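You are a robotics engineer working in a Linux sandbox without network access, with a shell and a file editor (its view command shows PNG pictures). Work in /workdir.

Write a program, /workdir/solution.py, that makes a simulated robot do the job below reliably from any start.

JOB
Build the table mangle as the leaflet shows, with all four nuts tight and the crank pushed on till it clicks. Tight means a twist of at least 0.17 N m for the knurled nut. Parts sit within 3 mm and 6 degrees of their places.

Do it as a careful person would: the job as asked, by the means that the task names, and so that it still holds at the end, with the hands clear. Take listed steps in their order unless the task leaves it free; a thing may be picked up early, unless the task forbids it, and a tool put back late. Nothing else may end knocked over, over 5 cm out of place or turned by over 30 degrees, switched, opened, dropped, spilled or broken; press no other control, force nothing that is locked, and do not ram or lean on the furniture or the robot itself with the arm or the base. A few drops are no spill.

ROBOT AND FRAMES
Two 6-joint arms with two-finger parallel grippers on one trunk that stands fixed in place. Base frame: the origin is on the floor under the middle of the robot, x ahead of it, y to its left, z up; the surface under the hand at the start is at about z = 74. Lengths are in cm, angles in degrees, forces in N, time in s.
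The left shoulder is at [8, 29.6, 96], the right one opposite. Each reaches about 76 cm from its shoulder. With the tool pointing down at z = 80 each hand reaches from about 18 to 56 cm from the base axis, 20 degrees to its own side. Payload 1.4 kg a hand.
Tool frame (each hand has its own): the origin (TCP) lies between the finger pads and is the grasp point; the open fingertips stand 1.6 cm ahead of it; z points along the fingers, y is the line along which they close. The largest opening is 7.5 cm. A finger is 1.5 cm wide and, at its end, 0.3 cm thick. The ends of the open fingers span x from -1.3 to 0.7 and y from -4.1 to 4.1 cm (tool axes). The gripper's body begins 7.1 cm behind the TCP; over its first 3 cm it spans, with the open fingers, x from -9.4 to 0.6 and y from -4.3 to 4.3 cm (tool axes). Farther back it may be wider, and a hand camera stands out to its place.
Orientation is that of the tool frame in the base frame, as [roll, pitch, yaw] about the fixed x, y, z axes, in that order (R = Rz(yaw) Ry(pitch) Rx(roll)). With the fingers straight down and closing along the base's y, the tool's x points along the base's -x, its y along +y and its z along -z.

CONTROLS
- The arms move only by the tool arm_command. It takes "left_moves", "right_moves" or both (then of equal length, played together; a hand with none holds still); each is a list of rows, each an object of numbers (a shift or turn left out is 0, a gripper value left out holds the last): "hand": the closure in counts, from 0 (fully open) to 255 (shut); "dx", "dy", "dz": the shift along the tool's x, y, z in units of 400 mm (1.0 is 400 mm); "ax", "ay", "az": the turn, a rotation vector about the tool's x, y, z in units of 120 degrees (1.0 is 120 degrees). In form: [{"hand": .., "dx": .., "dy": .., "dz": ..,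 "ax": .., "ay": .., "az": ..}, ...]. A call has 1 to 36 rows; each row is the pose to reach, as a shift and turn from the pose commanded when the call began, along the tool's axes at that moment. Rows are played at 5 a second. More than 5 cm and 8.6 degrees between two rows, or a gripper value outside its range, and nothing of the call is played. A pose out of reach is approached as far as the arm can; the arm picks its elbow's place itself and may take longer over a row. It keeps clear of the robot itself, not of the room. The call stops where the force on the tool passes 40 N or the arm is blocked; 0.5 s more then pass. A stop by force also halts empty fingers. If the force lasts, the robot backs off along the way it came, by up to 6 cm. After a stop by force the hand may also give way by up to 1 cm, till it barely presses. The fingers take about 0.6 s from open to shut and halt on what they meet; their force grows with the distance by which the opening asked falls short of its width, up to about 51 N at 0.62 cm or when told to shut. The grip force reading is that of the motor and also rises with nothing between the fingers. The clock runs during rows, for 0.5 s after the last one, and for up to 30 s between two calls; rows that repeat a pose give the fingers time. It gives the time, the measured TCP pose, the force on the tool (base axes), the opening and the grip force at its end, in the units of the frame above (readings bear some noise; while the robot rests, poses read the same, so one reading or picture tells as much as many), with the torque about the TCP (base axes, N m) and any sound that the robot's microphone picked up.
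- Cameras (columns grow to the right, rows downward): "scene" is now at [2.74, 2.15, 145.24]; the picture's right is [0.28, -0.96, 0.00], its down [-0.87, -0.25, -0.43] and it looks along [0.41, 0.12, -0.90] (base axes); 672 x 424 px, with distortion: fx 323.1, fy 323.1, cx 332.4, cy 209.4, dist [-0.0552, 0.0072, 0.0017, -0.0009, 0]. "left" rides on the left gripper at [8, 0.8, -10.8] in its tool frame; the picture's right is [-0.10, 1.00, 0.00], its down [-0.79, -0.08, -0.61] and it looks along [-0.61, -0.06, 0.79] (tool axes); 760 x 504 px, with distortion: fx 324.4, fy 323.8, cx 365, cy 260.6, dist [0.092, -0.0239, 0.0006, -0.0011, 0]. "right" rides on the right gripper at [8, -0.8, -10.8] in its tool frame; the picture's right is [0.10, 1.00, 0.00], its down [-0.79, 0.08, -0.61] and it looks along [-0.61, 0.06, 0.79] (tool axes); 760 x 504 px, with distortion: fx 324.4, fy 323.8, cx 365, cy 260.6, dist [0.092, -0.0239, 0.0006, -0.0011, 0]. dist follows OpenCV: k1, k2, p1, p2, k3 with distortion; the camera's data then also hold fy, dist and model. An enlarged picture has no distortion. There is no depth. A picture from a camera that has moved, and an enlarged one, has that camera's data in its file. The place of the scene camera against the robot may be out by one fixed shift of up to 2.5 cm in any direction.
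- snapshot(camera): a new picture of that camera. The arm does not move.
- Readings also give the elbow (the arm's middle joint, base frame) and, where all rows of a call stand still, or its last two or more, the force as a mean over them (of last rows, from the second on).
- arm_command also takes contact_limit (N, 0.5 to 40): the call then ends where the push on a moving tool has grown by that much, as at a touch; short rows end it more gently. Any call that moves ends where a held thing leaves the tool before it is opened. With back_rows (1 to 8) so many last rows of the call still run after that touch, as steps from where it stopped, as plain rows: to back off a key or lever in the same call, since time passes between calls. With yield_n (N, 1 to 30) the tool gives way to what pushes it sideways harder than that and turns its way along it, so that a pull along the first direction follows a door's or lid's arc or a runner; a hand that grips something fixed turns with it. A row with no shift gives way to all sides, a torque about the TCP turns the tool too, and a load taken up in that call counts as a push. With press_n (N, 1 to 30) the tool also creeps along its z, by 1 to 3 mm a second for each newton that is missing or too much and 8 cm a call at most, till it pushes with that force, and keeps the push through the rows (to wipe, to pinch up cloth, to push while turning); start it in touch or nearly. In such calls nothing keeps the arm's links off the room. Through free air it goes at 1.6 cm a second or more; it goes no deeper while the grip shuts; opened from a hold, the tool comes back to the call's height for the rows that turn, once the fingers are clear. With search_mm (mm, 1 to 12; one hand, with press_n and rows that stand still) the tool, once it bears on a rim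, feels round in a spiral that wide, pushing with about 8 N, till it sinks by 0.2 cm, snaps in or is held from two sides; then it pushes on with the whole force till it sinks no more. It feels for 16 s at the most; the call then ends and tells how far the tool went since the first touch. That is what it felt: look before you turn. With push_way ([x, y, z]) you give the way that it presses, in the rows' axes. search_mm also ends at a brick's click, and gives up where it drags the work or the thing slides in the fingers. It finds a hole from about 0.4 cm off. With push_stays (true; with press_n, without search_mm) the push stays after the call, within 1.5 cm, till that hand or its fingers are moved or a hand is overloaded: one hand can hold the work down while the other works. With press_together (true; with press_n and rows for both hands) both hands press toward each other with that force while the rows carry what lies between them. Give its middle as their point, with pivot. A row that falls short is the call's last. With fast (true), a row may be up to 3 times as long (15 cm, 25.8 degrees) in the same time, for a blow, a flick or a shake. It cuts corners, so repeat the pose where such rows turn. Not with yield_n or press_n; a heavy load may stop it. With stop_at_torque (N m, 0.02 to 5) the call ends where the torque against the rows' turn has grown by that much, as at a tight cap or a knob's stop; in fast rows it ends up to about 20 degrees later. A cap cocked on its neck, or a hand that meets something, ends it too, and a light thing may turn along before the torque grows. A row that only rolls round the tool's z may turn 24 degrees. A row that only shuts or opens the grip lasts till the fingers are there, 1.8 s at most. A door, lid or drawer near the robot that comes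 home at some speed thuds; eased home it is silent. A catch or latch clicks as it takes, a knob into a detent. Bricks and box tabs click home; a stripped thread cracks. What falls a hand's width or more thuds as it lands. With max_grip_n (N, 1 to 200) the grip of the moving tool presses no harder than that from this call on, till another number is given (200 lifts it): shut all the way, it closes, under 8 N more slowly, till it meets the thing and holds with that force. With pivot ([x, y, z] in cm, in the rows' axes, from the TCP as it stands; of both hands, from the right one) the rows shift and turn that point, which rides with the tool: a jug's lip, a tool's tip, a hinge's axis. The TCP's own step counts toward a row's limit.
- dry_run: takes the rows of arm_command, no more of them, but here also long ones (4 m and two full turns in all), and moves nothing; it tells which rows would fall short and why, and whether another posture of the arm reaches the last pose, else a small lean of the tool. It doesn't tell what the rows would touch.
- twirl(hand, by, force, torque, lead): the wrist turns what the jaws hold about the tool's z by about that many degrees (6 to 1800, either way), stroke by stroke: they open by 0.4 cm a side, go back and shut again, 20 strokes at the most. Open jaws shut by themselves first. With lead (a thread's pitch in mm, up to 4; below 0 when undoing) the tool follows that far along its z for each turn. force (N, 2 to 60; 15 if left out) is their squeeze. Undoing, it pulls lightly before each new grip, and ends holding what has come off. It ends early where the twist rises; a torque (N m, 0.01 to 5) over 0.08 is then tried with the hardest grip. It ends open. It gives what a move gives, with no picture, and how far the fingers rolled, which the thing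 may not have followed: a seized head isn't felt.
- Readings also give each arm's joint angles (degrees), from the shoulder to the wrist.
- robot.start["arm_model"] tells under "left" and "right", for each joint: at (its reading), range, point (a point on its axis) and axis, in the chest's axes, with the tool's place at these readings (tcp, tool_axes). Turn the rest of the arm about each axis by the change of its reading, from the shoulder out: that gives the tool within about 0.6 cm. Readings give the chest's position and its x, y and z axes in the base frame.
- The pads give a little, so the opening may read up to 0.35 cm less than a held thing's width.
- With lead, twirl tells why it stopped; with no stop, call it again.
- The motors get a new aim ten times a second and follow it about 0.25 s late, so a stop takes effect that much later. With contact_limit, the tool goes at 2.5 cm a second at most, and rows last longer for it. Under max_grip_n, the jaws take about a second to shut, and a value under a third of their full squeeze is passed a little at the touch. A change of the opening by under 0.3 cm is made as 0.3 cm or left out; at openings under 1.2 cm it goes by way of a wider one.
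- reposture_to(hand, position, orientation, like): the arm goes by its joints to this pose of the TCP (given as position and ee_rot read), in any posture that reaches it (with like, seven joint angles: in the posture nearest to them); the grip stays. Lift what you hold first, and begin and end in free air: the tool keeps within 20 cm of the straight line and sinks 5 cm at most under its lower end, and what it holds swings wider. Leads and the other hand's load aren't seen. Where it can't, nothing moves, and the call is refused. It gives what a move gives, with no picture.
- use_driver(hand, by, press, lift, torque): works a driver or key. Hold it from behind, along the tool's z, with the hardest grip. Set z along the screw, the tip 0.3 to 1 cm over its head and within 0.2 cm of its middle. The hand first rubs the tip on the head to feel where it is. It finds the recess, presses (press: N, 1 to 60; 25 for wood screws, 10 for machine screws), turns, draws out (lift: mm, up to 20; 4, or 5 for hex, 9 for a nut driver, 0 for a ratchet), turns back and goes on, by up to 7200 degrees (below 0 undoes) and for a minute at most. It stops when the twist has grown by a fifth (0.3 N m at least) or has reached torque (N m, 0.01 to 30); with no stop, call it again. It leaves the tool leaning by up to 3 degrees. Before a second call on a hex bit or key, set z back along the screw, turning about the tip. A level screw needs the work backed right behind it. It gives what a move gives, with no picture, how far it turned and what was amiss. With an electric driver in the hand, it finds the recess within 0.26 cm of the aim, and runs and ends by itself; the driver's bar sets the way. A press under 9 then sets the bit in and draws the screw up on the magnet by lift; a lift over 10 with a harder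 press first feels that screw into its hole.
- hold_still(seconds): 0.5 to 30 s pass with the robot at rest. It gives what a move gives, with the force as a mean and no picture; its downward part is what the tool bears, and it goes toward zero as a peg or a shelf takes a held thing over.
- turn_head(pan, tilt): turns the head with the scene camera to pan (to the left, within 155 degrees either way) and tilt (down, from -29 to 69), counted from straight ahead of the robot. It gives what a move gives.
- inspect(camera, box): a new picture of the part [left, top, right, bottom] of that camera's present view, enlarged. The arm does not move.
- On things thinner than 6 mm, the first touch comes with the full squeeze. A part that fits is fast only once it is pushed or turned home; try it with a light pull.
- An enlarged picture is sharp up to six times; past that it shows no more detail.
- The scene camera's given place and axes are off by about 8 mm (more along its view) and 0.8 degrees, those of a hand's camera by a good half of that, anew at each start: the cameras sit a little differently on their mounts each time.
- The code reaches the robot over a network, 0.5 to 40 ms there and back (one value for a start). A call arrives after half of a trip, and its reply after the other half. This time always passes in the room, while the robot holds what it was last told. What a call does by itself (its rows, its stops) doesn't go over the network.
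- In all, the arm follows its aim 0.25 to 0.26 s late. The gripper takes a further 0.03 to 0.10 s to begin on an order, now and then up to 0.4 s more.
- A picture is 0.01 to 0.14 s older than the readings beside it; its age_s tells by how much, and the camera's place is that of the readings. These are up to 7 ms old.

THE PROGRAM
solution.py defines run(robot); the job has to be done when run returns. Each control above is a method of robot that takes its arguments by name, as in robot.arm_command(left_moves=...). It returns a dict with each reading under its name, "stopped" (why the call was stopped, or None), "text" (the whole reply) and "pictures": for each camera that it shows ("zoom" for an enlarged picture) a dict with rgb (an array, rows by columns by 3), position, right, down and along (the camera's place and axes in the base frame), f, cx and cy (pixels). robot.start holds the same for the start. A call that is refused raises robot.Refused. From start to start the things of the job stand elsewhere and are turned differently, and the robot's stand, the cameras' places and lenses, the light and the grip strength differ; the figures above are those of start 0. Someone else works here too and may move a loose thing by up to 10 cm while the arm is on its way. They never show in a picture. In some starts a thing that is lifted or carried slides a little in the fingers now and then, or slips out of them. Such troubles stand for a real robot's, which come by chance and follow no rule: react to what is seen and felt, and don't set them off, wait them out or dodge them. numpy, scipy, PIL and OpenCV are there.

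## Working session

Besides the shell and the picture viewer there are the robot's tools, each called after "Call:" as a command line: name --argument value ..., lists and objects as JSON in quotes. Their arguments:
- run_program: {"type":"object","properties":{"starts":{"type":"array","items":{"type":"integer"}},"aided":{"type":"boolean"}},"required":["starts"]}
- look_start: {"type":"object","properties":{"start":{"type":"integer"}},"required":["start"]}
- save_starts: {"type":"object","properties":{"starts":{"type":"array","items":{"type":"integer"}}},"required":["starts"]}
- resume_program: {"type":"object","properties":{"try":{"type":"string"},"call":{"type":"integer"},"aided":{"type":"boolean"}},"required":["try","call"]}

Start 0 reads:
t: 0.0
left_position: [31.9, 23.37, 102.3]
left_ee_rot: [-179.6, 0.3, 179.8]
left_wrist_force: [-0.8, -0.1, 0.2]
left_torque: [0.0, -0.03, 0.01]
left_width: 7.51
left_finger_force: 0.0
left_joint angles: [12.2, 8.7, 0.0, 85.4, 85.5, 89.7, 12.0]
left_elbow: [11.91, 28.69, 122.11]
right_position: [29.47, -40.6, 99.98]
right_ee_rot: [-179.6, -0.1, 179.8]
right_wrist_force: [-0.8, 0.1, 0.1]
right_torque: [-0.03, 0.02, 0.01]
right_width: 7.51
right_finger_force: 0.1
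right_joint angles: [-20.6, 5.7, 0.0, 94.1, 80.1, 90.4, -20.4]
right_elbow: [10.31, -31.61, 122.28]
chest position: [-0.0, -0.0, 96.0]
chest axes: [[1.0, -0.0004, 0.0], [0.0004, 1.0, 0.0], [0.0, 0.0, 1.0]]
head pan, tilt: [16.4, 64.6]
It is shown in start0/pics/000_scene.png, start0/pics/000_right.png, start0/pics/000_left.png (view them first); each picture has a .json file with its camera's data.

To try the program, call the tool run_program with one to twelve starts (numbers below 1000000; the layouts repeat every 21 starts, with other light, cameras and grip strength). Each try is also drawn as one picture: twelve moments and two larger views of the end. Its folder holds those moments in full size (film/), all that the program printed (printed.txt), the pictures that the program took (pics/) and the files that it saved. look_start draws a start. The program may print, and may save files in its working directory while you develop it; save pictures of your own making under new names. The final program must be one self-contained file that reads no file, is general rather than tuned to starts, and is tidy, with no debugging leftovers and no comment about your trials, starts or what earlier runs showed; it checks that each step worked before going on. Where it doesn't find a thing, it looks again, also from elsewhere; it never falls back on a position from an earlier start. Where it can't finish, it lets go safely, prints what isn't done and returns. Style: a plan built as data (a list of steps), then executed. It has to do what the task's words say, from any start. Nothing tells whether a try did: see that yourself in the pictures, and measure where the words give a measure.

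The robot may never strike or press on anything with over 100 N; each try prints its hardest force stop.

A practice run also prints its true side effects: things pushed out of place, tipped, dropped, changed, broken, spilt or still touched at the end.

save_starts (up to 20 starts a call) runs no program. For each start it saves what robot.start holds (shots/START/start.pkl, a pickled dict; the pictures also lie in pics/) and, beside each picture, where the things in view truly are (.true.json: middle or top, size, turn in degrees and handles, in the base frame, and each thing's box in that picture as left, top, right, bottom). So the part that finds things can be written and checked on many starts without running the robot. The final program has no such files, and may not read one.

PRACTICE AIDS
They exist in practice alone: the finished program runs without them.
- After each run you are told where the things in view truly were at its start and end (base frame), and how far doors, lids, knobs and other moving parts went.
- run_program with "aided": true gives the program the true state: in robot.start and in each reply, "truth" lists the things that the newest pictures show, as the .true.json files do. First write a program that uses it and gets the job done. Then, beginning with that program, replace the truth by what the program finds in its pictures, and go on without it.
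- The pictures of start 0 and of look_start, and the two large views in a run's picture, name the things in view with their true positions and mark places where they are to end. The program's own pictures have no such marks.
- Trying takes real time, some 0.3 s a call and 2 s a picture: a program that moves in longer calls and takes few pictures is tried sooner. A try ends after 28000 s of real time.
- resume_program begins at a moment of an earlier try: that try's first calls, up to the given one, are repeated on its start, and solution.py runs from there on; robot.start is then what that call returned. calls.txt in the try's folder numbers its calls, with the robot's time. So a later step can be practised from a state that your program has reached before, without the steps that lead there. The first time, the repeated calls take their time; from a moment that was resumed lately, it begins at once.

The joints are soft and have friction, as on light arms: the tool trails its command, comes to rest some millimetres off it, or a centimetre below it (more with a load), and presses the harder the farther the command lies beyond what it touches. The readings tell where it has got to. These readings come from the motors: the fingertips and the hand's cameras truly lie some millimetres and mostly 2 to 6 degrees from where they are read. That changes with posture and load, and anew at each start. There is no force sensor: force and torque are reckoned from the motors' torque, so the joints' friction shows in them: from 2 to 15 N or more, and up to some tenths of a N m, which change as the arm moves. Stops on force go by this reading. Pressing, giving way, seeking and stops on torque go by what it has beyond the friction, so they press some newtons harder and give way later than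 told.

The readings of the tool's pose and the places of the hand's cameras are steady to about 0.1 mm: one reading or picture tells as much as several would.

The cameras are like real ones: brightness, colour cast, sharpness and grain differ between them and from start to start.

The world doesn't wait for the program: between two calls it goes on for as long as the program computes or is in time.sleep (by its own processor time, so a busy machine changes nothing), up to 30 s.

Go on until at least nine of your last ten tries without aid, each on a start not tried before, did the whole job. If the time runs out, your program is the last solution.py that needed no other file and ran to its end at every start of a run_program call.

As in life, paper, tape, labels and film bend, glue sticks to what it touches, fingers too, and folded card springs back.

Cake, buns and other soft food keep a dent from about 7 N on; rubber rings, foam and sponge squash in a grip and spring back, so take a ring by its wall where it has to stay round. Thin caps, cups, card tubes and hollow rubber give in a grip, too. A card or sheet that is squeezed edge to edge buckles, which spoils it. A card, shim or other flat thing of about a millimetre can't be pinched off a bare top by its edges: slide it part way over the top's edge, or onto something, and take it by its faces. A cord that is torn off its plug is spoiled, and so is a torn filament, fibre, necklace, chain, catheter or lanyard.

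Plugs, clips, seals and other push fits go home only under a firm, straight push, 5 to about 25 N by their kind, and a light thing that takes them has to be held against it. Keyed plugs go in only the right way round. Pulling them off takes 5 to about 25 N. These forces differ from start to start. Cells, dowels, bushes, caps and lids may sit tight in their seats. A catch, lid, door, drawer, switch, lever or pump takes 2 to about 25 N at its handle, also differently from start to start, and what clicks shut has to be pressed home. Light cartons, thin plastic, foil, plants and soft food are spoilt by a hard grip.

```bash
cd /workdir; ls -laR . | head -50; cat start0/pics/*.json; nproc; python3 -c "import cv2, scipy, numpy; print(cv2.__version__, scipy.__version__, numpy.__version__)"
```

```text
.:
total 16
drwxr-xr-x  4 agent agent 4096 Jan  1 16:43 .
drwxr-xr-x 22 root  root  4096 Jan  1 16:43 ..
drwxr-xr-x  2 agent agent 4096 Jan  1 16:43 pics
drwxr-xr-x  3 agent agent 4096 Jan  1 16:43 start0

./pics:
total 8
drwxr-xr-x 2 agent agent 4096 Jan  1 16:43 .
drwxr-xr-x 4 agent agent 4096 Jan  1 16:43 ..

./start0:
total 12
drwxr-xr-x 3 agent agent 4096 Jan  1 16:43 .
drwxr-xr-x 4 agent agent 4096 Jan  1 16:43 ..
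drwxr-xr-x 2 agent agent 4096 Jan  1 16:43 pics

./start0/pics:
total 1360
drwxr-xr-x 2 agent agent   4096 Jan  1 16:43 .
drwxr-xr-x 3 agent agent   4096 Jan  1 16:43 ..
-rw-r--r-- 1 agent agent    274 Jan  1  1970 000_left.json
-rw-r--r-- 1 agent agent 488274 Jan  1  1970 000_left.png
-rw-r--r-- 1 agent agent    275 Jan  1  1970 000_right.json
-rw-r--r-- 1 agent agent 455189 Jan  1  1970 000_right.png
-rw-r--r-- 1 agent agent    272 Jan  1  1970 000_scene.json
-rw-r--r-- 1 agent agent 421461 Jan  1  1970 000_scene.png
{"position": [23.88, 24.16, 112.93], "right": [0.1021, 0.9948, -0.0058], "down": [0.7843, -0.0769, 0.6156], "along": [0.612, -0.0673, -0.788], "f": 324.4, "cx": 365.0, "cy": 260.6, "fy": 323.8, "dist": [0.092, -0.0239, 0.0006, -0.0011, 0], "model": "radial", "age_s": 0.109}{"position": [21.51, -41.28, 110.78], "right": [-0.0933, 0.9957, -0.0065], "down": [0.7896, 0.078, 0.6087], "along": [0.6066, 0.0516, -0.7933], "f": 324.4, "cx": 365.0, "cy": 260.6, "fy": 323.8, "dist": [0.092, -0.0239, 0.0006, -0.0011, 0], "model": "radial", "age_s": 0.126}{"position": [2.74, 2.15, 145.24], "right": [0.2813, -0.9596, 0.0], "down": [-0.8667, -0.2541, -0.4293], "along": [0.412, 0.1208, -0.9032], "f": 323.1, "cx": 332.4, "cy": 209.4, "fy": 323.1, "dist": [-0.0552, 0.0072, 0.0017, -0.0009, 0], "model": "radial", "age_s": 0.116}2
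4.12.0 1.16.1 2.3.5
```

View /workdir/start0/pics/000_scene.png

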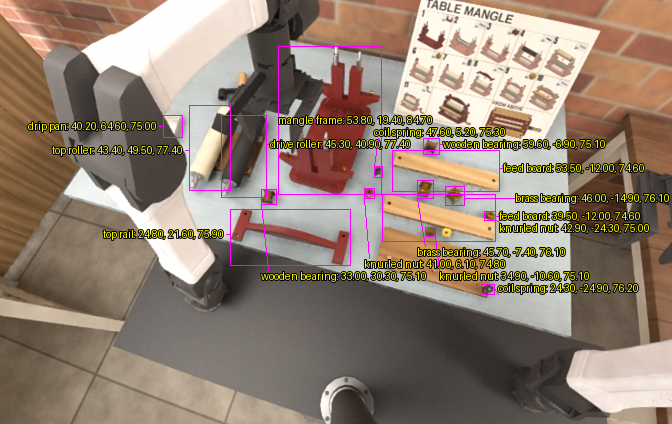

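View /workdir/start0/pics/000_right.png

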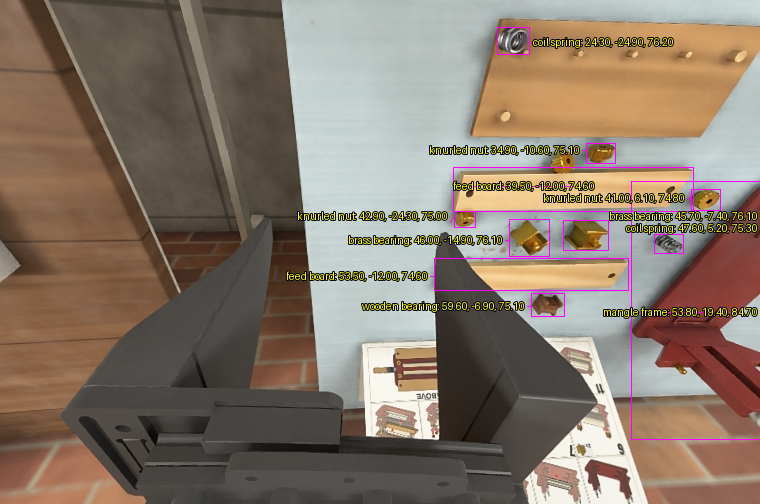

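View /workdir/start0/pics/000_left.png

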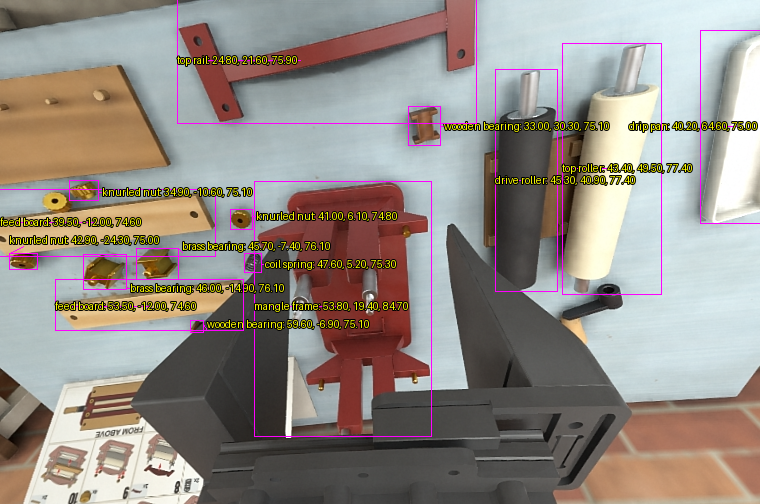

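Call:
save_starts --starts '[0,1,2,3,4,5,6,7,8,9,10,11,12,13,14,15,16,17,18,19]'

```text
shots/0: start.pkl, pics/000_scene.true.json, pics/000_right.true.json, pics/000_left.true.json
shots/1: start.pkl, pics/000_scene.true.json, pics/000_right.true.json, pics/000_left.true.json
shots/2: start.pkl, pics/000_scene.true.json, pics/000_right.true.json, pics/000_left.true.json
shots/3: start.pkl, pics/000_scene.true.json, pics/000_right.true.json, pics/000_left.true.json
shots/4: start.pkl, pics/000_scene.true.json, pics/000_right.true.json, pics/000_left.true.json
shots/5: start.pkl, pics/000_scene.true.json, pics/000_right.true.json, pics/000_left.true.json
shots/6: start.pkl, pics/000_scene.true.json, pics/000_right.true.json, pics/000_left.true.json
shots/7: start.pkl, pics/000_scene.true.json, pics/000_right.true.json, pics/000_left.true.json
shots/8: start.pkl, pics/000_scene.true.json, pics/000_right.true.json, pics/000_left.true.json
shots/9: start.pkl, pics/000_scene.true.json, pics/000_right.true.json, pics/000_left.true.json
shots/10: start.pkl, pics/000_scene.true.json, pics/000_right.true.json, pics/000_left.true.json
shots/11: start.pkl, pics/000_scene.true.json, pics/000_right.true.json, pics/000_left.true.json
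shots/12: start.pkl, pics/000_scene.true.json, pics/000_right.true.json, pics/000_left.true.json
shots/13: start.pkl, pics/000_scene.true.json, pics/000_right.true.json, pics/000_left.true.json
shots/14: start.pkl, pics/000_scene.true.json, pics/000_right.true.json, pics/000_left.true.json
shots/15: start.pkl, pics/000_scene.true.json, pics/000_right.true.json, pics/000_left.true.json
shots/16: start.pkl, pics/000_scene.true.json, pics/000_right.true.json, pics/000_left.true.json
shots/17: start.pkl, pics/000_scene.true.json, pics/000_right.true.json, pics/000_left.true.json
shots/18: start.pkl, pics/000_scene.true.json, pics/000_right.true.json, pics/000_left.true.json
shots/19: start.pkl, pics/000_scene.true.json, pics/000_right.true.json, pics/000_left.true.json
```

```bash
cd /workdir; cat > solution.py <<'EOF'
import numpy as np
from PIL import Image
def run(robot):
    print({k:(v if k not in('pictures',) else list(v)) for k,v in robot.start.items()})
    print([m for m in dir(robot) if not m.startswith('_')])
    r=robot.inspect(camera="scene", box=[390,0,610,150])
    print({k:(v if k not in('pictures',) else {c:{a:(b if a!='rgb' else b.shape) for a,b in p.items()} for c,p in v.items()}) for k,v in r.items()})
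    r=robot.turn_head(pan=-12,tilt=45)
    print(r['text'])
    r=robot.inspect(camera="scene", box=[230,100,450,280])
EOF
```

```text
(no output)
```

Call:
run_program --starts '[0]' --aided true

```text
start 0: the program ran to its end; ended at 2 s after 3 calls; force stops 0; side effects: none; picture: runs/002_start0/film.png
truly, at the start (base frame, cm): mangle frame middle [53.8, 19.4, 84.7], turned 178.0 degrees; drip pan middle [40.2, 64.6, 75.0], turned 13.0 degrees; drive roller middle [45.3, 40.9, 77.4], turned 93.0 degrees; top roller middle [43.4, 49.5, 77.4], turned -87.0 degrees; wooden bearing middle [59.6, -6.9, 75.1], turned 80.0 degrees; brass bearing middle [46.0, -14.9, 76.1], turned -130.0 degrees; coil spring middle [47.6, 5.2, 75.3], turned -57.0 degrees; feed board middle [39.5, -12.0, 74.6], turned -90.0 degrees; wooden bearing middle [33.0, 30.3, 75.1], turned -175.0 degrees; brass bearing middle [45.7, -7.4, 76.1], turned -3.0 degrees; coil spring middle [24.3, -24.9, 76.2], turned -39.0 degrees; feed board middle [53.5, -12.0, 74.6], turned -90.0 degrees; top rail middle [24.8, 21.6, 75.9], turned 92.0 degrees; knurled nut middle [41.0, 6.1, 74.8], turned 132.0 degrees; knurled nut middle [34.9, -10.6, 75.1], turned 97.0 degrees; knurled nut middle [42.9, -24.3, 75.0], turned 77.0 degrees
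truly, at the end (base frame, cm): mangle frame middle [53.8, 19.4, 84.7], turned 178.0 degrees; drip pan middle [40.2, 64.6, 75.0], turned 13.0 degrees; drive roller middle [45.3, 40.9, 77.4], turned 93.0 degrees; top roller middle [43.4, 49.5, 77.4], turned -87.0 degrees; wooden bearing middle [59.6, -6.9, 75.1], turned 80.0 degrees; brass bearing middle [46.0, -14.9, 76.1], turned -130.0 degrees; coil spring middle [47.6, 5.2, 75.3], turned -57.0 degrees; feed board middle [39.5, -12.0, 74.6], turned -90.0 degrees; wooden bearing middle [33.0, 30.3, 75.1], turned -175.0 degrees; brass bearing middle [45.7, -7.4, 76.1], turned -3.0 degrees; coil spring middle [24.3, -24.9, 76.2], turned -39.0 degrees; feed board middle [53.5, -12.0, 74.6], turned -90.0 degrees; top rail middle [24.8, 21.6, 75.9], turned 92.0 degrees; knurled nut middle [41.0, 6.1, 74.8], turned 132.0 degrees; knurled nut middle [34.9, -10.6, 75.1], turned 97.0 degrees; knurled nut middle [42.9, -24.3, 75.0], turned 77.0 degrees
aw': 80.0, 'tilt': 0, 'foot_top_z': [74.0, 76.2]}, {'name': 'brass bearing', 'centre': [46.0, -14.9, 76.1], 'size': [3.0, 2.8, 4.2], 'yaw': -130.0, 'tilt': 0, 'foot_top_z': [74.0, 78.2]}, {'name': 'coil spring', 'centre': [47.6, 5.2, 75.3], 'size': [1.8, 1.8, 2.6], 'yaw': -57.0, 'tilt': 0, 'foot_top_z': [74.0, 76.6]}, {'name': 'feed board', 'centre': [39.5, -12.0, 74.6], 'size': [27.6, 4.8, 1.2], 'yaw': -90.0, 'tilt': 0, 'foot_top_z': [74.0, 75.2]}, {'name': 'wooden bearing', 'centre': [33.0, 30.3, 75.1], 'size': [3.0, 2.8, 2.2], 'yaw': -175.0, 'tilt': 0, 'foot_top_z': [74.0, 76.2]}, {'name': 'brass bearing', 'centre': [45.7, -7.4, 76.1], 'size': [3.0, 2.8, 4.2], 'yaw': -3.0, 'tilt': 0, 'foot_top_z': [74.0, 78.2]}, {'name': 'coil spring', 'centre': [24.3, -24.9, 76.2], 'size':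 [1.8, 1.8, 2.6], 'yaw': -39.0, 'tilt': 0, 'foot_top_z': [74.9, 77.5]}, {'name': 'feed board', 'centre': [53.5, -12.0, 74.6], 'size': [27.6, 4.8, 1.2], 'yaw': -90.0, 'tilt': 0, 'foot_top_z': [74.0, 75.2]}, {'name': 'top rail', 'centre': [24.8, 21.6, 75.9], 'size': [27.6, 8.2, 3.8], 'yaw': 92.0, 'tilt': 0, 'foot_top_z': [74.0, 77.8]}, {'name': 'knurled nut', 'centre': [41.0, 6.1, 74.8], 'size': [2.4, 2.4, 1.6], 'yaw': 132.0, 'tilt': 0, 'foot_top_z': [74.0, 75.6]}, {'name': 'knurled nut', 'centre': [34.9, -10.6, 75.1], 'size': [2.4, 2.4, 1.6], 'yaw': 97.0, 'tilt': 90, 'foot_top_z': [73.7, 76.6]}, {'name': 'knurled nut', 'centre': [42.9, -24.3, 75.0], 'size': [2.4, 2.4, 1.6], 'yaw': 77.0, 'tilt': 28, 'foot_top_z': [73.6, 76.5]}], 'pictures': {'zoom': {'position': array([  2.74,   2.15, 145.24]), 'right': array([ 0.2816, -0.9595,  0.    ]), 'down': array([-0.8666, -0.2544, -0.4293]), 'along': array([ 0.4119,  0.1209, -0.9032]), 'f': 827.3, 'cx': -118.7, 'cy': 575.3, 'age_s': 0.109, 'rgb': (422, 672, 3)}}}
t: 1.4
left_position: [31.9, 23.38, 102.3]
left_ee_rot: [-179.6, 0.4, 179.8]
left_wrist_force: [-0.7, 0.1, -0.4]
left_torque: [-0.03, 0.03, -0.02]
left_width: 7.51
left_finger_force: 0.1
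left_joint angles: [12.2, 8.7, 0.0, 85.4, 85.5, 89.7, 12.0]
left_elbow: [11.8, 28.72, 122.1]
right_position: [29.48, -40.6, 99.98]
right_ee_rot: [-179.6, -0.1, 179.9]
right_wrist_force: [0.5, -0.3, -0.1]
right_torque: [-0.01, 0.03, 0.02]
right_width: 7.51
right_finger_force: 0.0
right_joint angles: [-20.6, 5.7, 0.0, 94.1, 80.1, 90.4, -20.4]
right_elbow: [10.31, -31.61, 122.28]
chest position: [-0.0, -0.0, 96.0]
chest axes: [[1.0, 0.0, 0.0], [0.0, 1.0, 0.0], [0.0, 0.0, 1.0]]
head pan, tilt: [-12.0, 44.9]
```

```bash
cd /workdir; ls -R runs/002_start0; cat runs/002_start0/calls.txt; head -c 5000 runs/002_start0/printed.txt; echo; cat shots/0/pics/000_scene.true.json | head -c 3000
```

```text
runs/002_start0:
calls.txt
film
film.png
pics
printed.txt
solution.py

runs/002_start0/film:
00_0s.png
01_0s.png
02_0s.png
03_0s.png
04_0s.png
05_0s.png
06_2s.png
07_2s.png
08_2s.png
09_2s.png
10_2s.png
11_2s.png

runs/002_start0/pics:
000_left.json
000_left.png
000_right.json
000_right.png
000_scene.json
000_scene.png
001_zoom.json
001_zoom.png
003_zoom.json
003_zoom.png
1 0.1 s inspect
2 1.4 s turn_head
3 1.5 s inspect
{'stopped': None, 'text': 't: 0.0\nleft_position: [31.9, 23.37, 102.3]\nleft_ee_rot: [-179.6, 0.3, 179.8]\nleft_wrist_force: [-0.8, -0.1, 0.2]\nleft_torque: [0.0, -0.03, 0.01]\nleft_width: 7.51\nleft_finger_force: 0.0\nleft_joint angles: [12.2, 8.7, 0.0, 85.4, 85.5, 89.7, 12.0]\nleft_elbow: [11.91, 28.69, 122.11]\nright_position: [29.47, -40.6, 99.98]\nright_ee_rot: [-179.6, -0.1, 179.8]\nright_wrist_force: [-0.8, 0.1, 0.1]\nright_torque: [-0.03, 0.02, 0.01]\nright_width: 7.51\nright_finger_force: 0.1\nright_joint angles: [-20.6, 5.7, 0.0, 94.1, 80.1, 90.4, -20.4]\nright_elbow: [10.31, -31.61, 122.28]\nchest position: [-0.0, -0.0, 96.0]\nchest axes: [[1.0, -0.0004,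 0.0], [0.0004, 1.0, 0.0], [0.0, 0.0, 1.0]]\nhead pan, tilt: [16.4, 64.6]', 't': 0.0, 'left_position': [31.9, 23.37, 102.3], 'left_ee_rot': [-179.6, 0.3, 179.8], 'left_wrist_force': [-0.8, -0.1, 0.2], 'left_torque': [0.0, -0.03, 0.01], 'left_width': 7.51, 'left_finger_force': 0.0, 'left_joint angles': [12.2, 8.7, 0.0, 85.4, 85.5, 89.7, 12.0], 'left_elbow': [11.91, 28.69, 122.11], 'right_position': [29.47, -40.6, 99.98], 'right_ee_rot': [-179.6, -0.1, 179.8], 'right_wrist_force': [-0.8, 0.1, 0.1], 'right_torque': [-0.03, 0.02, 0.01], 'right_width': 7.51, 'right_finger_force': 0.1, 'right_joint angles': [-20.6, 5.7, 0.0, 94.1, 80.1, 90.4, -20.4], 'right_elbow': [10.31, -31.61, 122.28], 'chest position': [-0.0, -0.0, 96.0], 'chest axes': [[1.0, -0.0004, 0.0], [0.0004, 1.0, 0.0], [0.0, 0.0, 1.0]], 'head pan, tilt': [16.4, 64.6], 'truth': [{'name': 'mangle frame', 'centre': [53.8, 19.4, 84.7], 'size': [30.0, 18.8, 21.4], 'yaw': 178.0, 'tilt': 0, 'foot_top_z': [74.0, 95.4]}, {'name': 'drip pan', 'centre': [40.2, 64.6, 75.0], 'size': [20.0, 5.5, 2.0], 'yaw': 13.0, 'tilt': 0, 'foot_top_z': [74.0, 76.0]}, {'name': 'drive roller', 'centre': [45.3, 40.9, 77.4], 'size': [5.0, 5.0, 31.6], 'yaw': 93.0, 'tilt': 90, 'foot_top_z': [74.8, 80.0]}, {'name': 'top roller', 'centre': [43.4, 49.5, 77.4], 'size': [5.0, 5.0, 28.8], 'yaw': -87.0, 'tilt': 90, 'foot_top_z': [74.8, 80.0]}, {'name': 'wooden bearing', 'centre': [59.6, -6.9, 75.1], 'size': [3.0, 2.8, 2.2], 'yaw': 80.0, 'tilt': 0, 'foot_top_z': [74.0, 76.2]}, {'name': 'brass bearing', 'centre': [46.0, -14.9, 76.1], 'size': [3.0, 2.8, 4.2], 'yaw': -130.0, 'tilt': 0, 'foot_top_z': [74.0, 78.2]}, {'name': 'coil spring', 'centre': [47.6, 5.2, 75.3], 'size': [1.8, 1.8, 2.6], 'yaw': -57.0, 'tilt': 0, 'foot_top_z': [74.0, 76.6]}, {'name': 'feed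 board', 'centre': [39.5, -12.0, 74.6], 'size': [27.6, 4.8, 1.2], 'yaw': -90.0, 'tilt': 0, 'foot_top_z': [74.0, 75.2]}, {'name': 'wooden bearing', 'centre': [33.0, 30.3, 75.1], 'size': [3.0, 2.8, 2.2], 'yaw': -175.0, 'tilt': 0, 'foot_top_z': [74.0, 76.2]}, {'name': 'brass bearing', 'centre': [45.7, -7.4, 76.1], 'size': [3.0, 2.8, 4.2], 'yaw': -3.0, 'tilt': 0, 'foot_top_z': [74.0, 78.2]}, {'name': 'coil spring', 'centre': [24.3, -24.9, 76.2], 'size': [1.8, 1.8, 2.6], 'yaw': -39.0, 'tilt': 0, 'foot_top_z': [74.9, 77.5]}, {'name': 'feed board', 'centre': [53.5, -12.0, 74.6], 'size': [27.6, 4.8, 1.2], 'yaw': -90.0, 'tilt': 0, 'foot_top_z': [74.0, 75.2]}, {'name': 'top rail', 'centre': [24.8, 21.6, 75.9], 'size': [27.6, 8.2, 3.8], 'yaw': 92.0, 'tilt': 0, 'foot_top_z': [74.0, 77.8]}, {'name': 'knurled nut', 'centre': [41.0, 6.1, 74.8], 'size': [2.4, 2.4, 1.6], 'yaw': 132.0, 'tilt': 0, 'foot_top_z': [74.0, 75.6]}, {'name': 'knurled nut', 'centre': [34.9, -10.6, 75.1], 'size': [2.4, 2.4, 1.6], 'yaw': 97.0, 'tilt': 90, 'foot_top_z': [73.7, 76.6]}, {'name': 'knurled nut', 'centre': [42.9, -24.3, 75.0], 'size': [2.4, 2.4, 1.6], 'yaw': 77.0, 'tilt': 28, 'foot_top_z': [73.6, 76.5]}], 'pictures': ['scene', 'right', 'left'], 'arm_model': {'left': {'at': [12.18, 8.66, 0.0, 85.38, 85.55, 89.71, 12.02], 'range': [[-148.0, 173.0], [-88.0, 118.0], [0.0, 0.0], [2.0, 175.0], [-88.0, 88.0], [2.0, 178.0], [-118.0, 118.0]], 'point': [[6.0, 30.0, -4.09], [7.95, 29.58, 0.0], [7.95, 29.58, 0.0], [11.84, 28.74, 26.1], [36.14, 23.49, 30.36], [40.06, 22.65, 22.98], [36.22, 23.46, 19.43]], 'axis': [[0.0, 0.0, -1.0], [0.211, 0.9775, 0.0], [0.0, 0.0, 0.0], [0.211, 0.9775, 0.0], [0.211, 0.9775, 0.0], [0.9775, -0.211, 0.0072], [-0.0059, 0.0064, 1.0]], 'slides': [False, False, False, False, False, False, False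], 'tcp': [31.89, 23.39, 6.3], 'tool_axes': [[-1.0, 0.0028, -0.006], [0.0029, 1.0, -0.0064], [0.0059, -0.0064, -1.0]]}, 'right': {'at': [-20.57, 5.75, 0.0, 94.07, 80.1, 90.4, -20.44], 'range': [[-148.0, 173.0], [-88.0, 118.0], [0.0, 0.0], [2.0, 175.0], [-88.0, 88.0], [2.0, 178.0], [-118.0, 118.0]], 'point': [[6.0, -30.0, -4.09], [7.87, -30.7, 0.0], [7.87, -30.7, 0.0], [10.35, -31.63, 26.27], [33.91, -40.47, 28.0], [37.62, -41.86, 20.61], [33.91, -40.5, 17.07]], 'axis': [[0.0, 0.0, 1.0], [0.3513, 0.9363, 0.0], [0.0, 0.0, 0.0], [0.3513, 0.9363, 0.0], [0.3513, 0.9363, 0.0], [-0.9363, 0.3513, -0.0014], [-0.0011, -0.007, -1.0]], 'slides': [False, False, False, False, False, False, False], 'tcp': [29.5, -40.58, 3.98], 
{"time_s": 0.0, "things": [{"name": "mangle frame", "centre": [53.8, 19.4, 84.7], "size": [30.0, 18.8, 21.4], "yaw": 178.0, "tilt": 0, "foot_top_z": [74.0, 95.4], "box": [278, 46, 381, 194]}, {"name": "drip pan", "centre": [40.2, 64.6, 75.0], "size": [20.0, 5.5, 2.0], "yaw": 13.0, "tilt": 0, "foot_top_z": [74.0, 76.0], "box": [163, 115, 182, 137]}, {"name": "drive roller", "centre": [45.3, 40.9, 77.4], "size": [5.0, 5.0, 31.6], "yaw": 93.0, "tilt": 90, "foot_top_z": [74.8, 80.0], "box": [221, 115, 266, 197]}, {"name": "top roller", "centre": [43.4, 49.5, 77.4], "size": [5.0, 5.0, 28.8], "yaw": -87.0, "tilt": 90, "foot_top_z": [74.8, 80.0], "box": [189, 105, 230, 190]}, {"name": "wooden bearing", "centre": [59.6, -6.9, 75.1], "size": [3.0, 2.8, 2.2], "yaw": 80.0, "tilt": 0, "foot_top_z": [74.0, 76.2], "box": [423, 138, 439, 154]}, {"name": "brass bearing", "centre": [46.0, -14.9, 76.1], "size": [3.0, 2.8, 4.2], "yaw": -130.0, "tilt": 0, "foot_top_z": [74.0, 78.2], "box": [445, 186, 464, 205]}, {"name": "coil spring", "centre": [47.6, 5.2, 75.3], "size": [1.8, 1.8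, 2.6], "yaw": -57.0, "tilt": 0, "foot_top_z": [74.0, 76.6], "box": [374, 166, 382, 177]}, {"name": "feed board", "centre": [39.5, -12.0, 74.6], "size": [27.6, 4.8, 1.2], "yaw": -90.0, "tilt": 0, "foot_top_z": [74.0, 75.2], "box": [382, 194, 495, 241]}, {"name": "wooden bearing", "centre": [33.0, 30.3, 75.1], "size": [3.0, 2.8, 2.2], "yaw": -175.0, "tilt": 0, "foot_top_z": [74.0, 76.2], "box": [261, 189, 276, 204]}, {"name": "brass bearing", "centre": [45.7, -7.4, 76.1], "size": [3.0, 2.8, 4.2], "yaw": -3.0, "tilt": 0, "foot_top_z": [74.0, 78.2], "box": [417, 180, 433, 198]}, {"name": "coil spring", "centre": [24.3, -24.9, 76.2], "size": [1.8, 1.8, 2.6], "yaw": -39.0, "tilt": 0, "foot_top_z": [74.9, 77.5], "box": [481, 284, 494, 294]}, {"name": "feed board", "centre": [53.5, -12.0, 74.6], "size": [27.6, 4.8, 1.2], "yaw": -90.0, "tilt": 0, "foot_top_z": [74.0, 75.2], "box": [392, 150, 499, 191]}, {"name": "top rail", "centre": [24.8, 21.6, 75.9], "size": [27.6, 8.2, 3.8], "yaw": 92.0, "tilt": 0, "foot_top_z": [74.0, 77.8], "box": [230, 209, 350, 265]}, {"name": "knurled nut", "centre": [41.0, 6.1, 74.8], "size": [2.4, 2.4, 1.6], "yaw": 132.0, "tilt": 0, "foot_top_z": [74.0, 75.6], "box": [364, 188, 374, 198]}, {"name": "knurled nut", "centre": [34.9, -10.6, 75.1], "size": [2.4, 2.4, 1.6], "yaw": 97.0, "tilt": 90, "foot_top_z": [73.7, 76.6], "box": [425, 227, 435, 236]}, {"name": "knurled nut", "centre": [42.9, -24.3, 75.0], "size": [2.4, 2.4, 1.6], "yaw": 77.0, "tilt": 28, "foot_top_z": [73.6, 76.5], "box": [484, 211, 495, 220]}]}
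```

View /workdir/runs/002_start0/film.png

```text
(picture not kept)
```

View /workdir/runs/002_start0/pics/003_zoom.png

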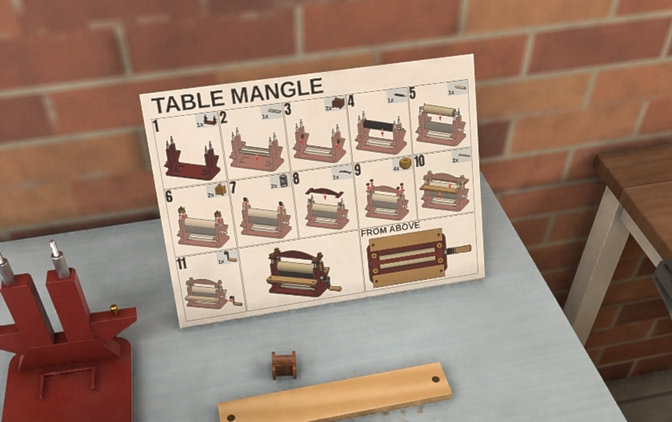

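```bash
cd /workdir; python3 - <<'EOF'
import json,glob,pickle
from PIL import Image
for s in range(20):
    th={}
    for c in ['scene','left','right']:
        for t in json.load(open(f'shots/{s}/pics/000_{c}.true.json'))['things']:
            th[(t['name'],tuple(t['centre']))]=t
    st=pickle.load(open(f'shots/{s}/start.pkl','rb'))
    print('==',s,st['left_position'],st['right_position'],st['chest position'],st['head pan, tilt'])
    for k in sorted(th):
        t=th[k]
        if s<3 or t['name'] in ('mangle frame',) or t['tilt'] not in (0,90): print('  ',t['name'],t['centre'],t['size'],t['yaw'],t['tilt'],t['foot_top_z'])
ims=[Image.open(f'shots/{s}/pics/000_scene.png') for s in range(20)]
for k in range(0,20,6):
    W=Image.new('RGB',(672*2,424*3))
    for i,im in enumerate(ims[k:k+6]): W.paste(im,((i%2)*672,(i//2)*424))
    W.save(f'pics/scenes{k}.png')
EOF
```

```text
== 0 [31.9, 23.37, 102.3] [29.47, -40.6, 99.98] [-0.0, -0.0, 96.0] [16.4, 64.6]
   brass bearing [45.7, -7.4, 76.1] [3.0, 2.8, 4.2] -3.0 0 [74.0, 78.2]
   brass bearing [46.0, -14.9, 76.1] [3.0, 2.8, 4.2] -130.0 0 [74.0, 78.2]
   coil spring [24.3, -24.9, 76.2] [1.8, 1.8, 2.6] -39.0 0 [74.9, 77.5]
   coil spring [47.6, 5.2, 75.3] [1.8, 1.8, 2.6] -57.0 0 [74.0, 76.6]
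   drip pan [40.2, 64.6, 75.0] [20.0, 5.5, 2.0] 13.0 0 [74.0, 76.0]
   drive roller [45.3, 40.9, 77.4] [5.0, 5.0, 31.6] 93.0 90 [74.8, 80.0]
   feed board [39.5, -12.0, 74.6] [27.6, 4.8, 1.2] -90.0 0 [74.0, 75.2]
   feed board [53.5, -12.0, 74.6] [27.6, 4.8, 1.2] -90.0 0 [74.0, 75.2]
   knurled nut [34.9, -10.6, 75.1] [2.4, 2.4, 1.6] 97.0 90 [73.7, 76.6]
   knurled nut [41.0, 6.1, 74.8] [2.4, 2.4, 1.6] 132.0 0 [74.0, 75.6]
   knurled nut [42.9, -24.3, 75.0] [2.4, 2.4, 1.6] 77.0 28 [73.6, 76.5]
   mangle frame [53.8, 19.4, 84.7] [30.0, 18.8, 21.4] 178.0 0 [74.0, 95.4]
   top rail [24.8, 21.6, 75.9] [27.6, 8.2, 3.8] 92.0 0 [74.0, 77.8]
   top roller [43.4, 49.5, 77.4] [5.0, 5.0, 28.8] -87.0 90 [74.8, 80.0]
   wooden bearing [33.0, 30.3, 75.1] [3.0, 2.8, 2.2] -175.0 0 [74.0, 76.2]
   wooden bearing [59.6, -6.9, 75.1] [3.0, 2.8, 2.2] 80.0 0 [74.0, 76.2]
== 1 [32.56, 22.38, 99.96] [28.19, -43.27, 99.74] [-0.02, -0.01, 96.0] [3.3, 56.9]
   brass bearing [41.4, -35.3, 76.1] [3.0, 2.8, 4.2] 123.0 0 [74.0, 78.2]
   brass bearing [70.1, -21.7, 76.1] [3.0, 2.8, 4.2] 161.0 0 [74.0, 78.2]
   coil spring [46.3, -0.1, 75.3] [1.8, 1.8, 2.6] 96.0 0 [74.0, 76.6]
   coil spring [55.3, -28.3, 75.3] [1.8, 1.8, 2.6] 29.0 0 [74.0, 76.6]
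   drip pan [45.7, 63.7, 75.0] [20.0, 5.5, 2.0] -151.0 0 [74.0, 76.0]
   drive roller [48.9, 38.4, 77.4] [5.0, 5.0, 31.6] 86.0 90 [74.8, 80.0]
   feed board [49.5, -17.0, 74.6] [27.6, 4.8, 1.2] -90.0 0 [74.0, 75.2]
   feed board [63.5, -17.0, 74.6] [27.6, 4.8, 1.2] -90.0 0 [74.0, 75.2]
   knurled nut [36.7, -28.4, 75.7] [2.4, 2.4, 1.6] -92.0 0 [74.9, 76.5]
   knurled nut [40.3, -11.3, 75.7] [2.4, 2.4, 1.6] -114.0 0 [74.9, 76.5]
   knurled nut [56.9, -20.7, 74.8] [2.4, 2.4, 1.6] -148.0 0 [74.0, 75.6]
   mangle frame [60.8, 16.9, 84.7] [30.0, 18.8, 21.4] 95.0 0 [74.0, 95.4]
   top rail [36.2, 15.0, 75.9] [27.6, 8.2, 3.8] -93.0 0 [74.0, 77.8]
   top roller [48.2, 47.2, 77.4] [5.0, 5.0, 28.8] -94.0 90 [74.8, 80.0]
   wooden bearing [31.1, -11.6, 75.7] [3.0, 2.8, 2.2] -55.0 18 [74.0, 77.4]
   wooden bearing [44.4, 6.4, 75.1] [3.0, 2.8, 2.2] 17.0 0 [74.0, 76.2]
== 2 [30.96, 38.69, 99.95] [27.36, 0.95, 99.9] [0.02, 0.01, 96.01] [23.3, 58.7]
   brass bearing [50.6, 19.0, 76.1] [3.0, 2.8, 4.2] -91.0 0 [74.0, 78.2]
   brass bearing [52.2, -14.3, 76.1] [3.0, 2.8, 4.2] -32.0 0 [74.0, 78.2]
   coil spring [44.6, -14.3, 75.3] [1.8, 1.8, 2.6] 172.0 0 [74.0, 76.6]
   coil spring [64.1, -6.6, 75.3] [1.8, 1.8, 2.6] 112.0 0 [74.0, 76.6]
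   drip pan [39.6, 83.6, 75.0] [20.0, 5.5, 2.0] 48.0 0 [74.0, 76.0]
   drive roller [44.3, 57.5, 77.4] [5.0, 5.0, 31.6] 90.0 90 [74.8, 80.0]
   feed board [44.5, 13.6, 74.6] [27.6, 4.8, 1.2] -92.0 0 [74.0, 75.2]
   feed board [57.6, 5.5, 74.6] [27.6, 4.8, 1.2] -92.0 0 [74.0, 75.2]
   knurled nut [29.1, -7.2, 75.7] [2.4, 2.4, 1.6] 117.0 0 [74.9, 76.5]
   knurled nut [32.8, 7.9, 75.7] [2.4, 2.4, 1.6] -95.0 0 [74.9, 76.5]
   knurled nut [33.2, 18.2, 74.8] [2.4, 2.4, 1.6] 10.0 0 [74.0, 75.6]
   mangle frame [56.2, 41.4, 84.7] [30.0, 18.8, 21.4] -172.0 0 [74.0, 95.4]
   top rail [32.0, 36.4, 75.9] [27.6, 8.2, 3.8] -85.0 0 [74.0, 77.8]
   top roller [42.9, 66.3, 77.4] [5.0, 5.0, 28.8] -90.0 90 [74.8, 80.0]
   wooden bearing [34.8, -2.7, 76.0] [3.0, 2.8, 2.2] 33.0 0 [74.9, 77.1]
   wooden bearing [45.0, -20.3, 75.1] [3.0, 2.8, 2.2] -31.0 0 [74.0, 76.2]
== 3 [28.84, 26.77, 99.97] [26.65, -5.81, 99.98] [-0.01, -0.02, 95.99] [18.8, 59.9]
   brass bearing [34.4, -2.7, 76.5] [3.0, 2.8, 4.2] 168.0 20 [74.0, 79.0]
   mangle frame [48.6, 28.0, 84.7] [30.0, 18.8, 21.4] -180.0 0 [74.0, 95.4]
== 4 [29.18, 16.09, 99.86] [30.91, -12.41, 99.86] [-0.0, 0.01, 95.99] [18.0, 61.8]
   mangle frame [49.6, 22.8, 84.7] [30.0, 18.8, 21.4] -86.0 0 [74.0, 95.4]
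== 5 [26.39, 7.26, 99.87] [32.82, -21.84, 99.87] [-0.01, -0.01, 96.0] [11.7, 58.3]
   knurled nut [46.2, -4.7, 75.0] [2.4, 2.4, 1.6] 125.0 28 [73.6, 76.5]
   mangle frame [54.8, 17.2, 84.7] [30.0, 18.8, 21.4] -94.0 0 [74.0, 95.4]
   wooden bearing [32.7, -16.0, 75.7] [3.0, 2.8, 2.2] 5.0 33 [74.0, 77.5]
== 6 [29.26, 16.07, 99.97] [24.78, -11.68, 103.29] [0.0, -0.01, 96.01] [23.1, 64.0]
   brass bearing [29.2, -9.4, 76.5] [3.0, 2.8, 4.2] 159.0 20 [74.0, 79.0]
   mangle frame [57.8, 28.7, 84.7] [30.0, 18.8, 21.4] -169.0 0 [74.0, 95.4]
   wooden bearing [19.1, -21.5, 75.5] [3.0, 2.8, 2.2] 93.0 21 [74.0, 77.1]
== 7 [26.11, 45.75, 99.88] [29.63, -15.34, 99.97] [0.0, 0.0, 96.01] [10.4, 60.8]
   mangle frame [46.8, 14.6, 84.7] [30.0, 18.8, 21.4] 167.0 0 [74.0, 95.4]
== 8 [30.4, 25.19, 99.95] [27.18, -3.23, 99.96] [-0.0, -0.0, 95.99] [11.0, 54.7]
   mangle frame [45.2, 33.2, 84.7] [30.0, 18.8, 21.4] -92.0 0 [74.0, 95.4]
== 9 [28.6, 17.34, 99.97] [30.74, -13.27, 99.97] [-0.01, -0.01, 96.03] [18.4, 57.8]
   mangle frame [64.9, 16.8, 84.7] [30.0, 18.8, 21.4] 82.0 0 [74.0, 95.4]
   wooden bearing [35.2, -16.3, 75.5] [3.0, 2.8, 2.2] -11.0 20 [74.0, 77.1]
== 10 [30.45, 13.6, 99.98] [26.63, -45.15, 99.79] [0.01, -0.0, 96.01] [4.0, 49.7]
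   mangle frame [63.1, 18.2, 84.7] [30.0, 18.8, 21.4] 178.0 0 [74.0, 95.4]
== 11 [30.76, 12.97, 99.85] [29.71, -15.29, 99.86] [0.01, -0.01, 96.0] [8.4, 57.8]
   mangle frame [52.1, 17.6, 84.7] [30.0, 18.8, 21.4] -88.0 0 [74.0, 95.4]
== 12 [28.44, 17.77, 99.85] [28.69, -41.85, 99.78] [0.0, -0.01, 96.01] [19.1, 62.7]
   mangle frame [54.3, 24.5, 84.7] [30.0, 18.8, 21.4] -3.0 0 [74.0, 95.4]
   wooden bearing [22.4, -21.6, 75.8] [3.0, 2.8, 2.2] 111.0 25 [74.0, 77.6]
== 13 [31.05, 12.24, 99.97] [29.72, -15.08, 99.98] [0.01, -0.02, 95.99] [5.2, 59.4]
   mangle frame [58.4, 15.6, 84.7] [30.0, 18.8, 21.4] -171.0 0 [74.0, 95.4]
== 14 [29.44, 15.88, 99.96] [27.59, -43.9, 99.83] [0.0, 0.01, 96.0] [24.0, 68.8]
   mangle frame [60.5, 16.4, 84.7] [30.0, 18.8, 21.4] 179.0 0 [74.0, 95.4]
== 15 [30.45, 25.16, 103.31] [27.04, -3.84, 99.95] [0.02, 0.01, 95.98] [20.1, 60.8]
   mangle frame [59.9, 32.3, 84.7] [30.0, 18.8, 21.4] 178.0 0 [74.0, 95.4]
== 16 [34.81, 23.36, 99.96] [28.55, -42.62, 99.75] [0.0, 0.02, 96.0] [17.8, 61.9]
   mangle frame [47.6, 20.5, 84.7] [30.0, 18.8, 21.4] 108.0 0 [74.0, 95.4]
== 17 [24.27, 35.33, 99.84] [31.53, -34.8, 99.59] [-0.01, -0.01, 96.0] [48.2, 54.5]
   mangle frame [38.7, 53.9, 84.7] [30.0, 18.8, 21.4] -54.0 0 [74.0, 95.4]
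== 18 [28.93, 42.03, 99.78] [31.52, -23.75, 99.95] [-0.02, 0.01, 96.01] [5.9, 47.1]
   mangle frame [52.9, 10.4, 84.7] [30.0, 18.8, 21.4] 87.0 0 [74.0, 95.4]
== 19 [31.34, 24.12, 99.95] [26.39, -7.26, 99.93] [0.01, -0.01, 96.01] [15.9, 57.6]
   mangle frame [66.1, 32.0, 84.7] [30.0, 18.8, 21.4] 1.0 0 [74.0, 95.4]
```

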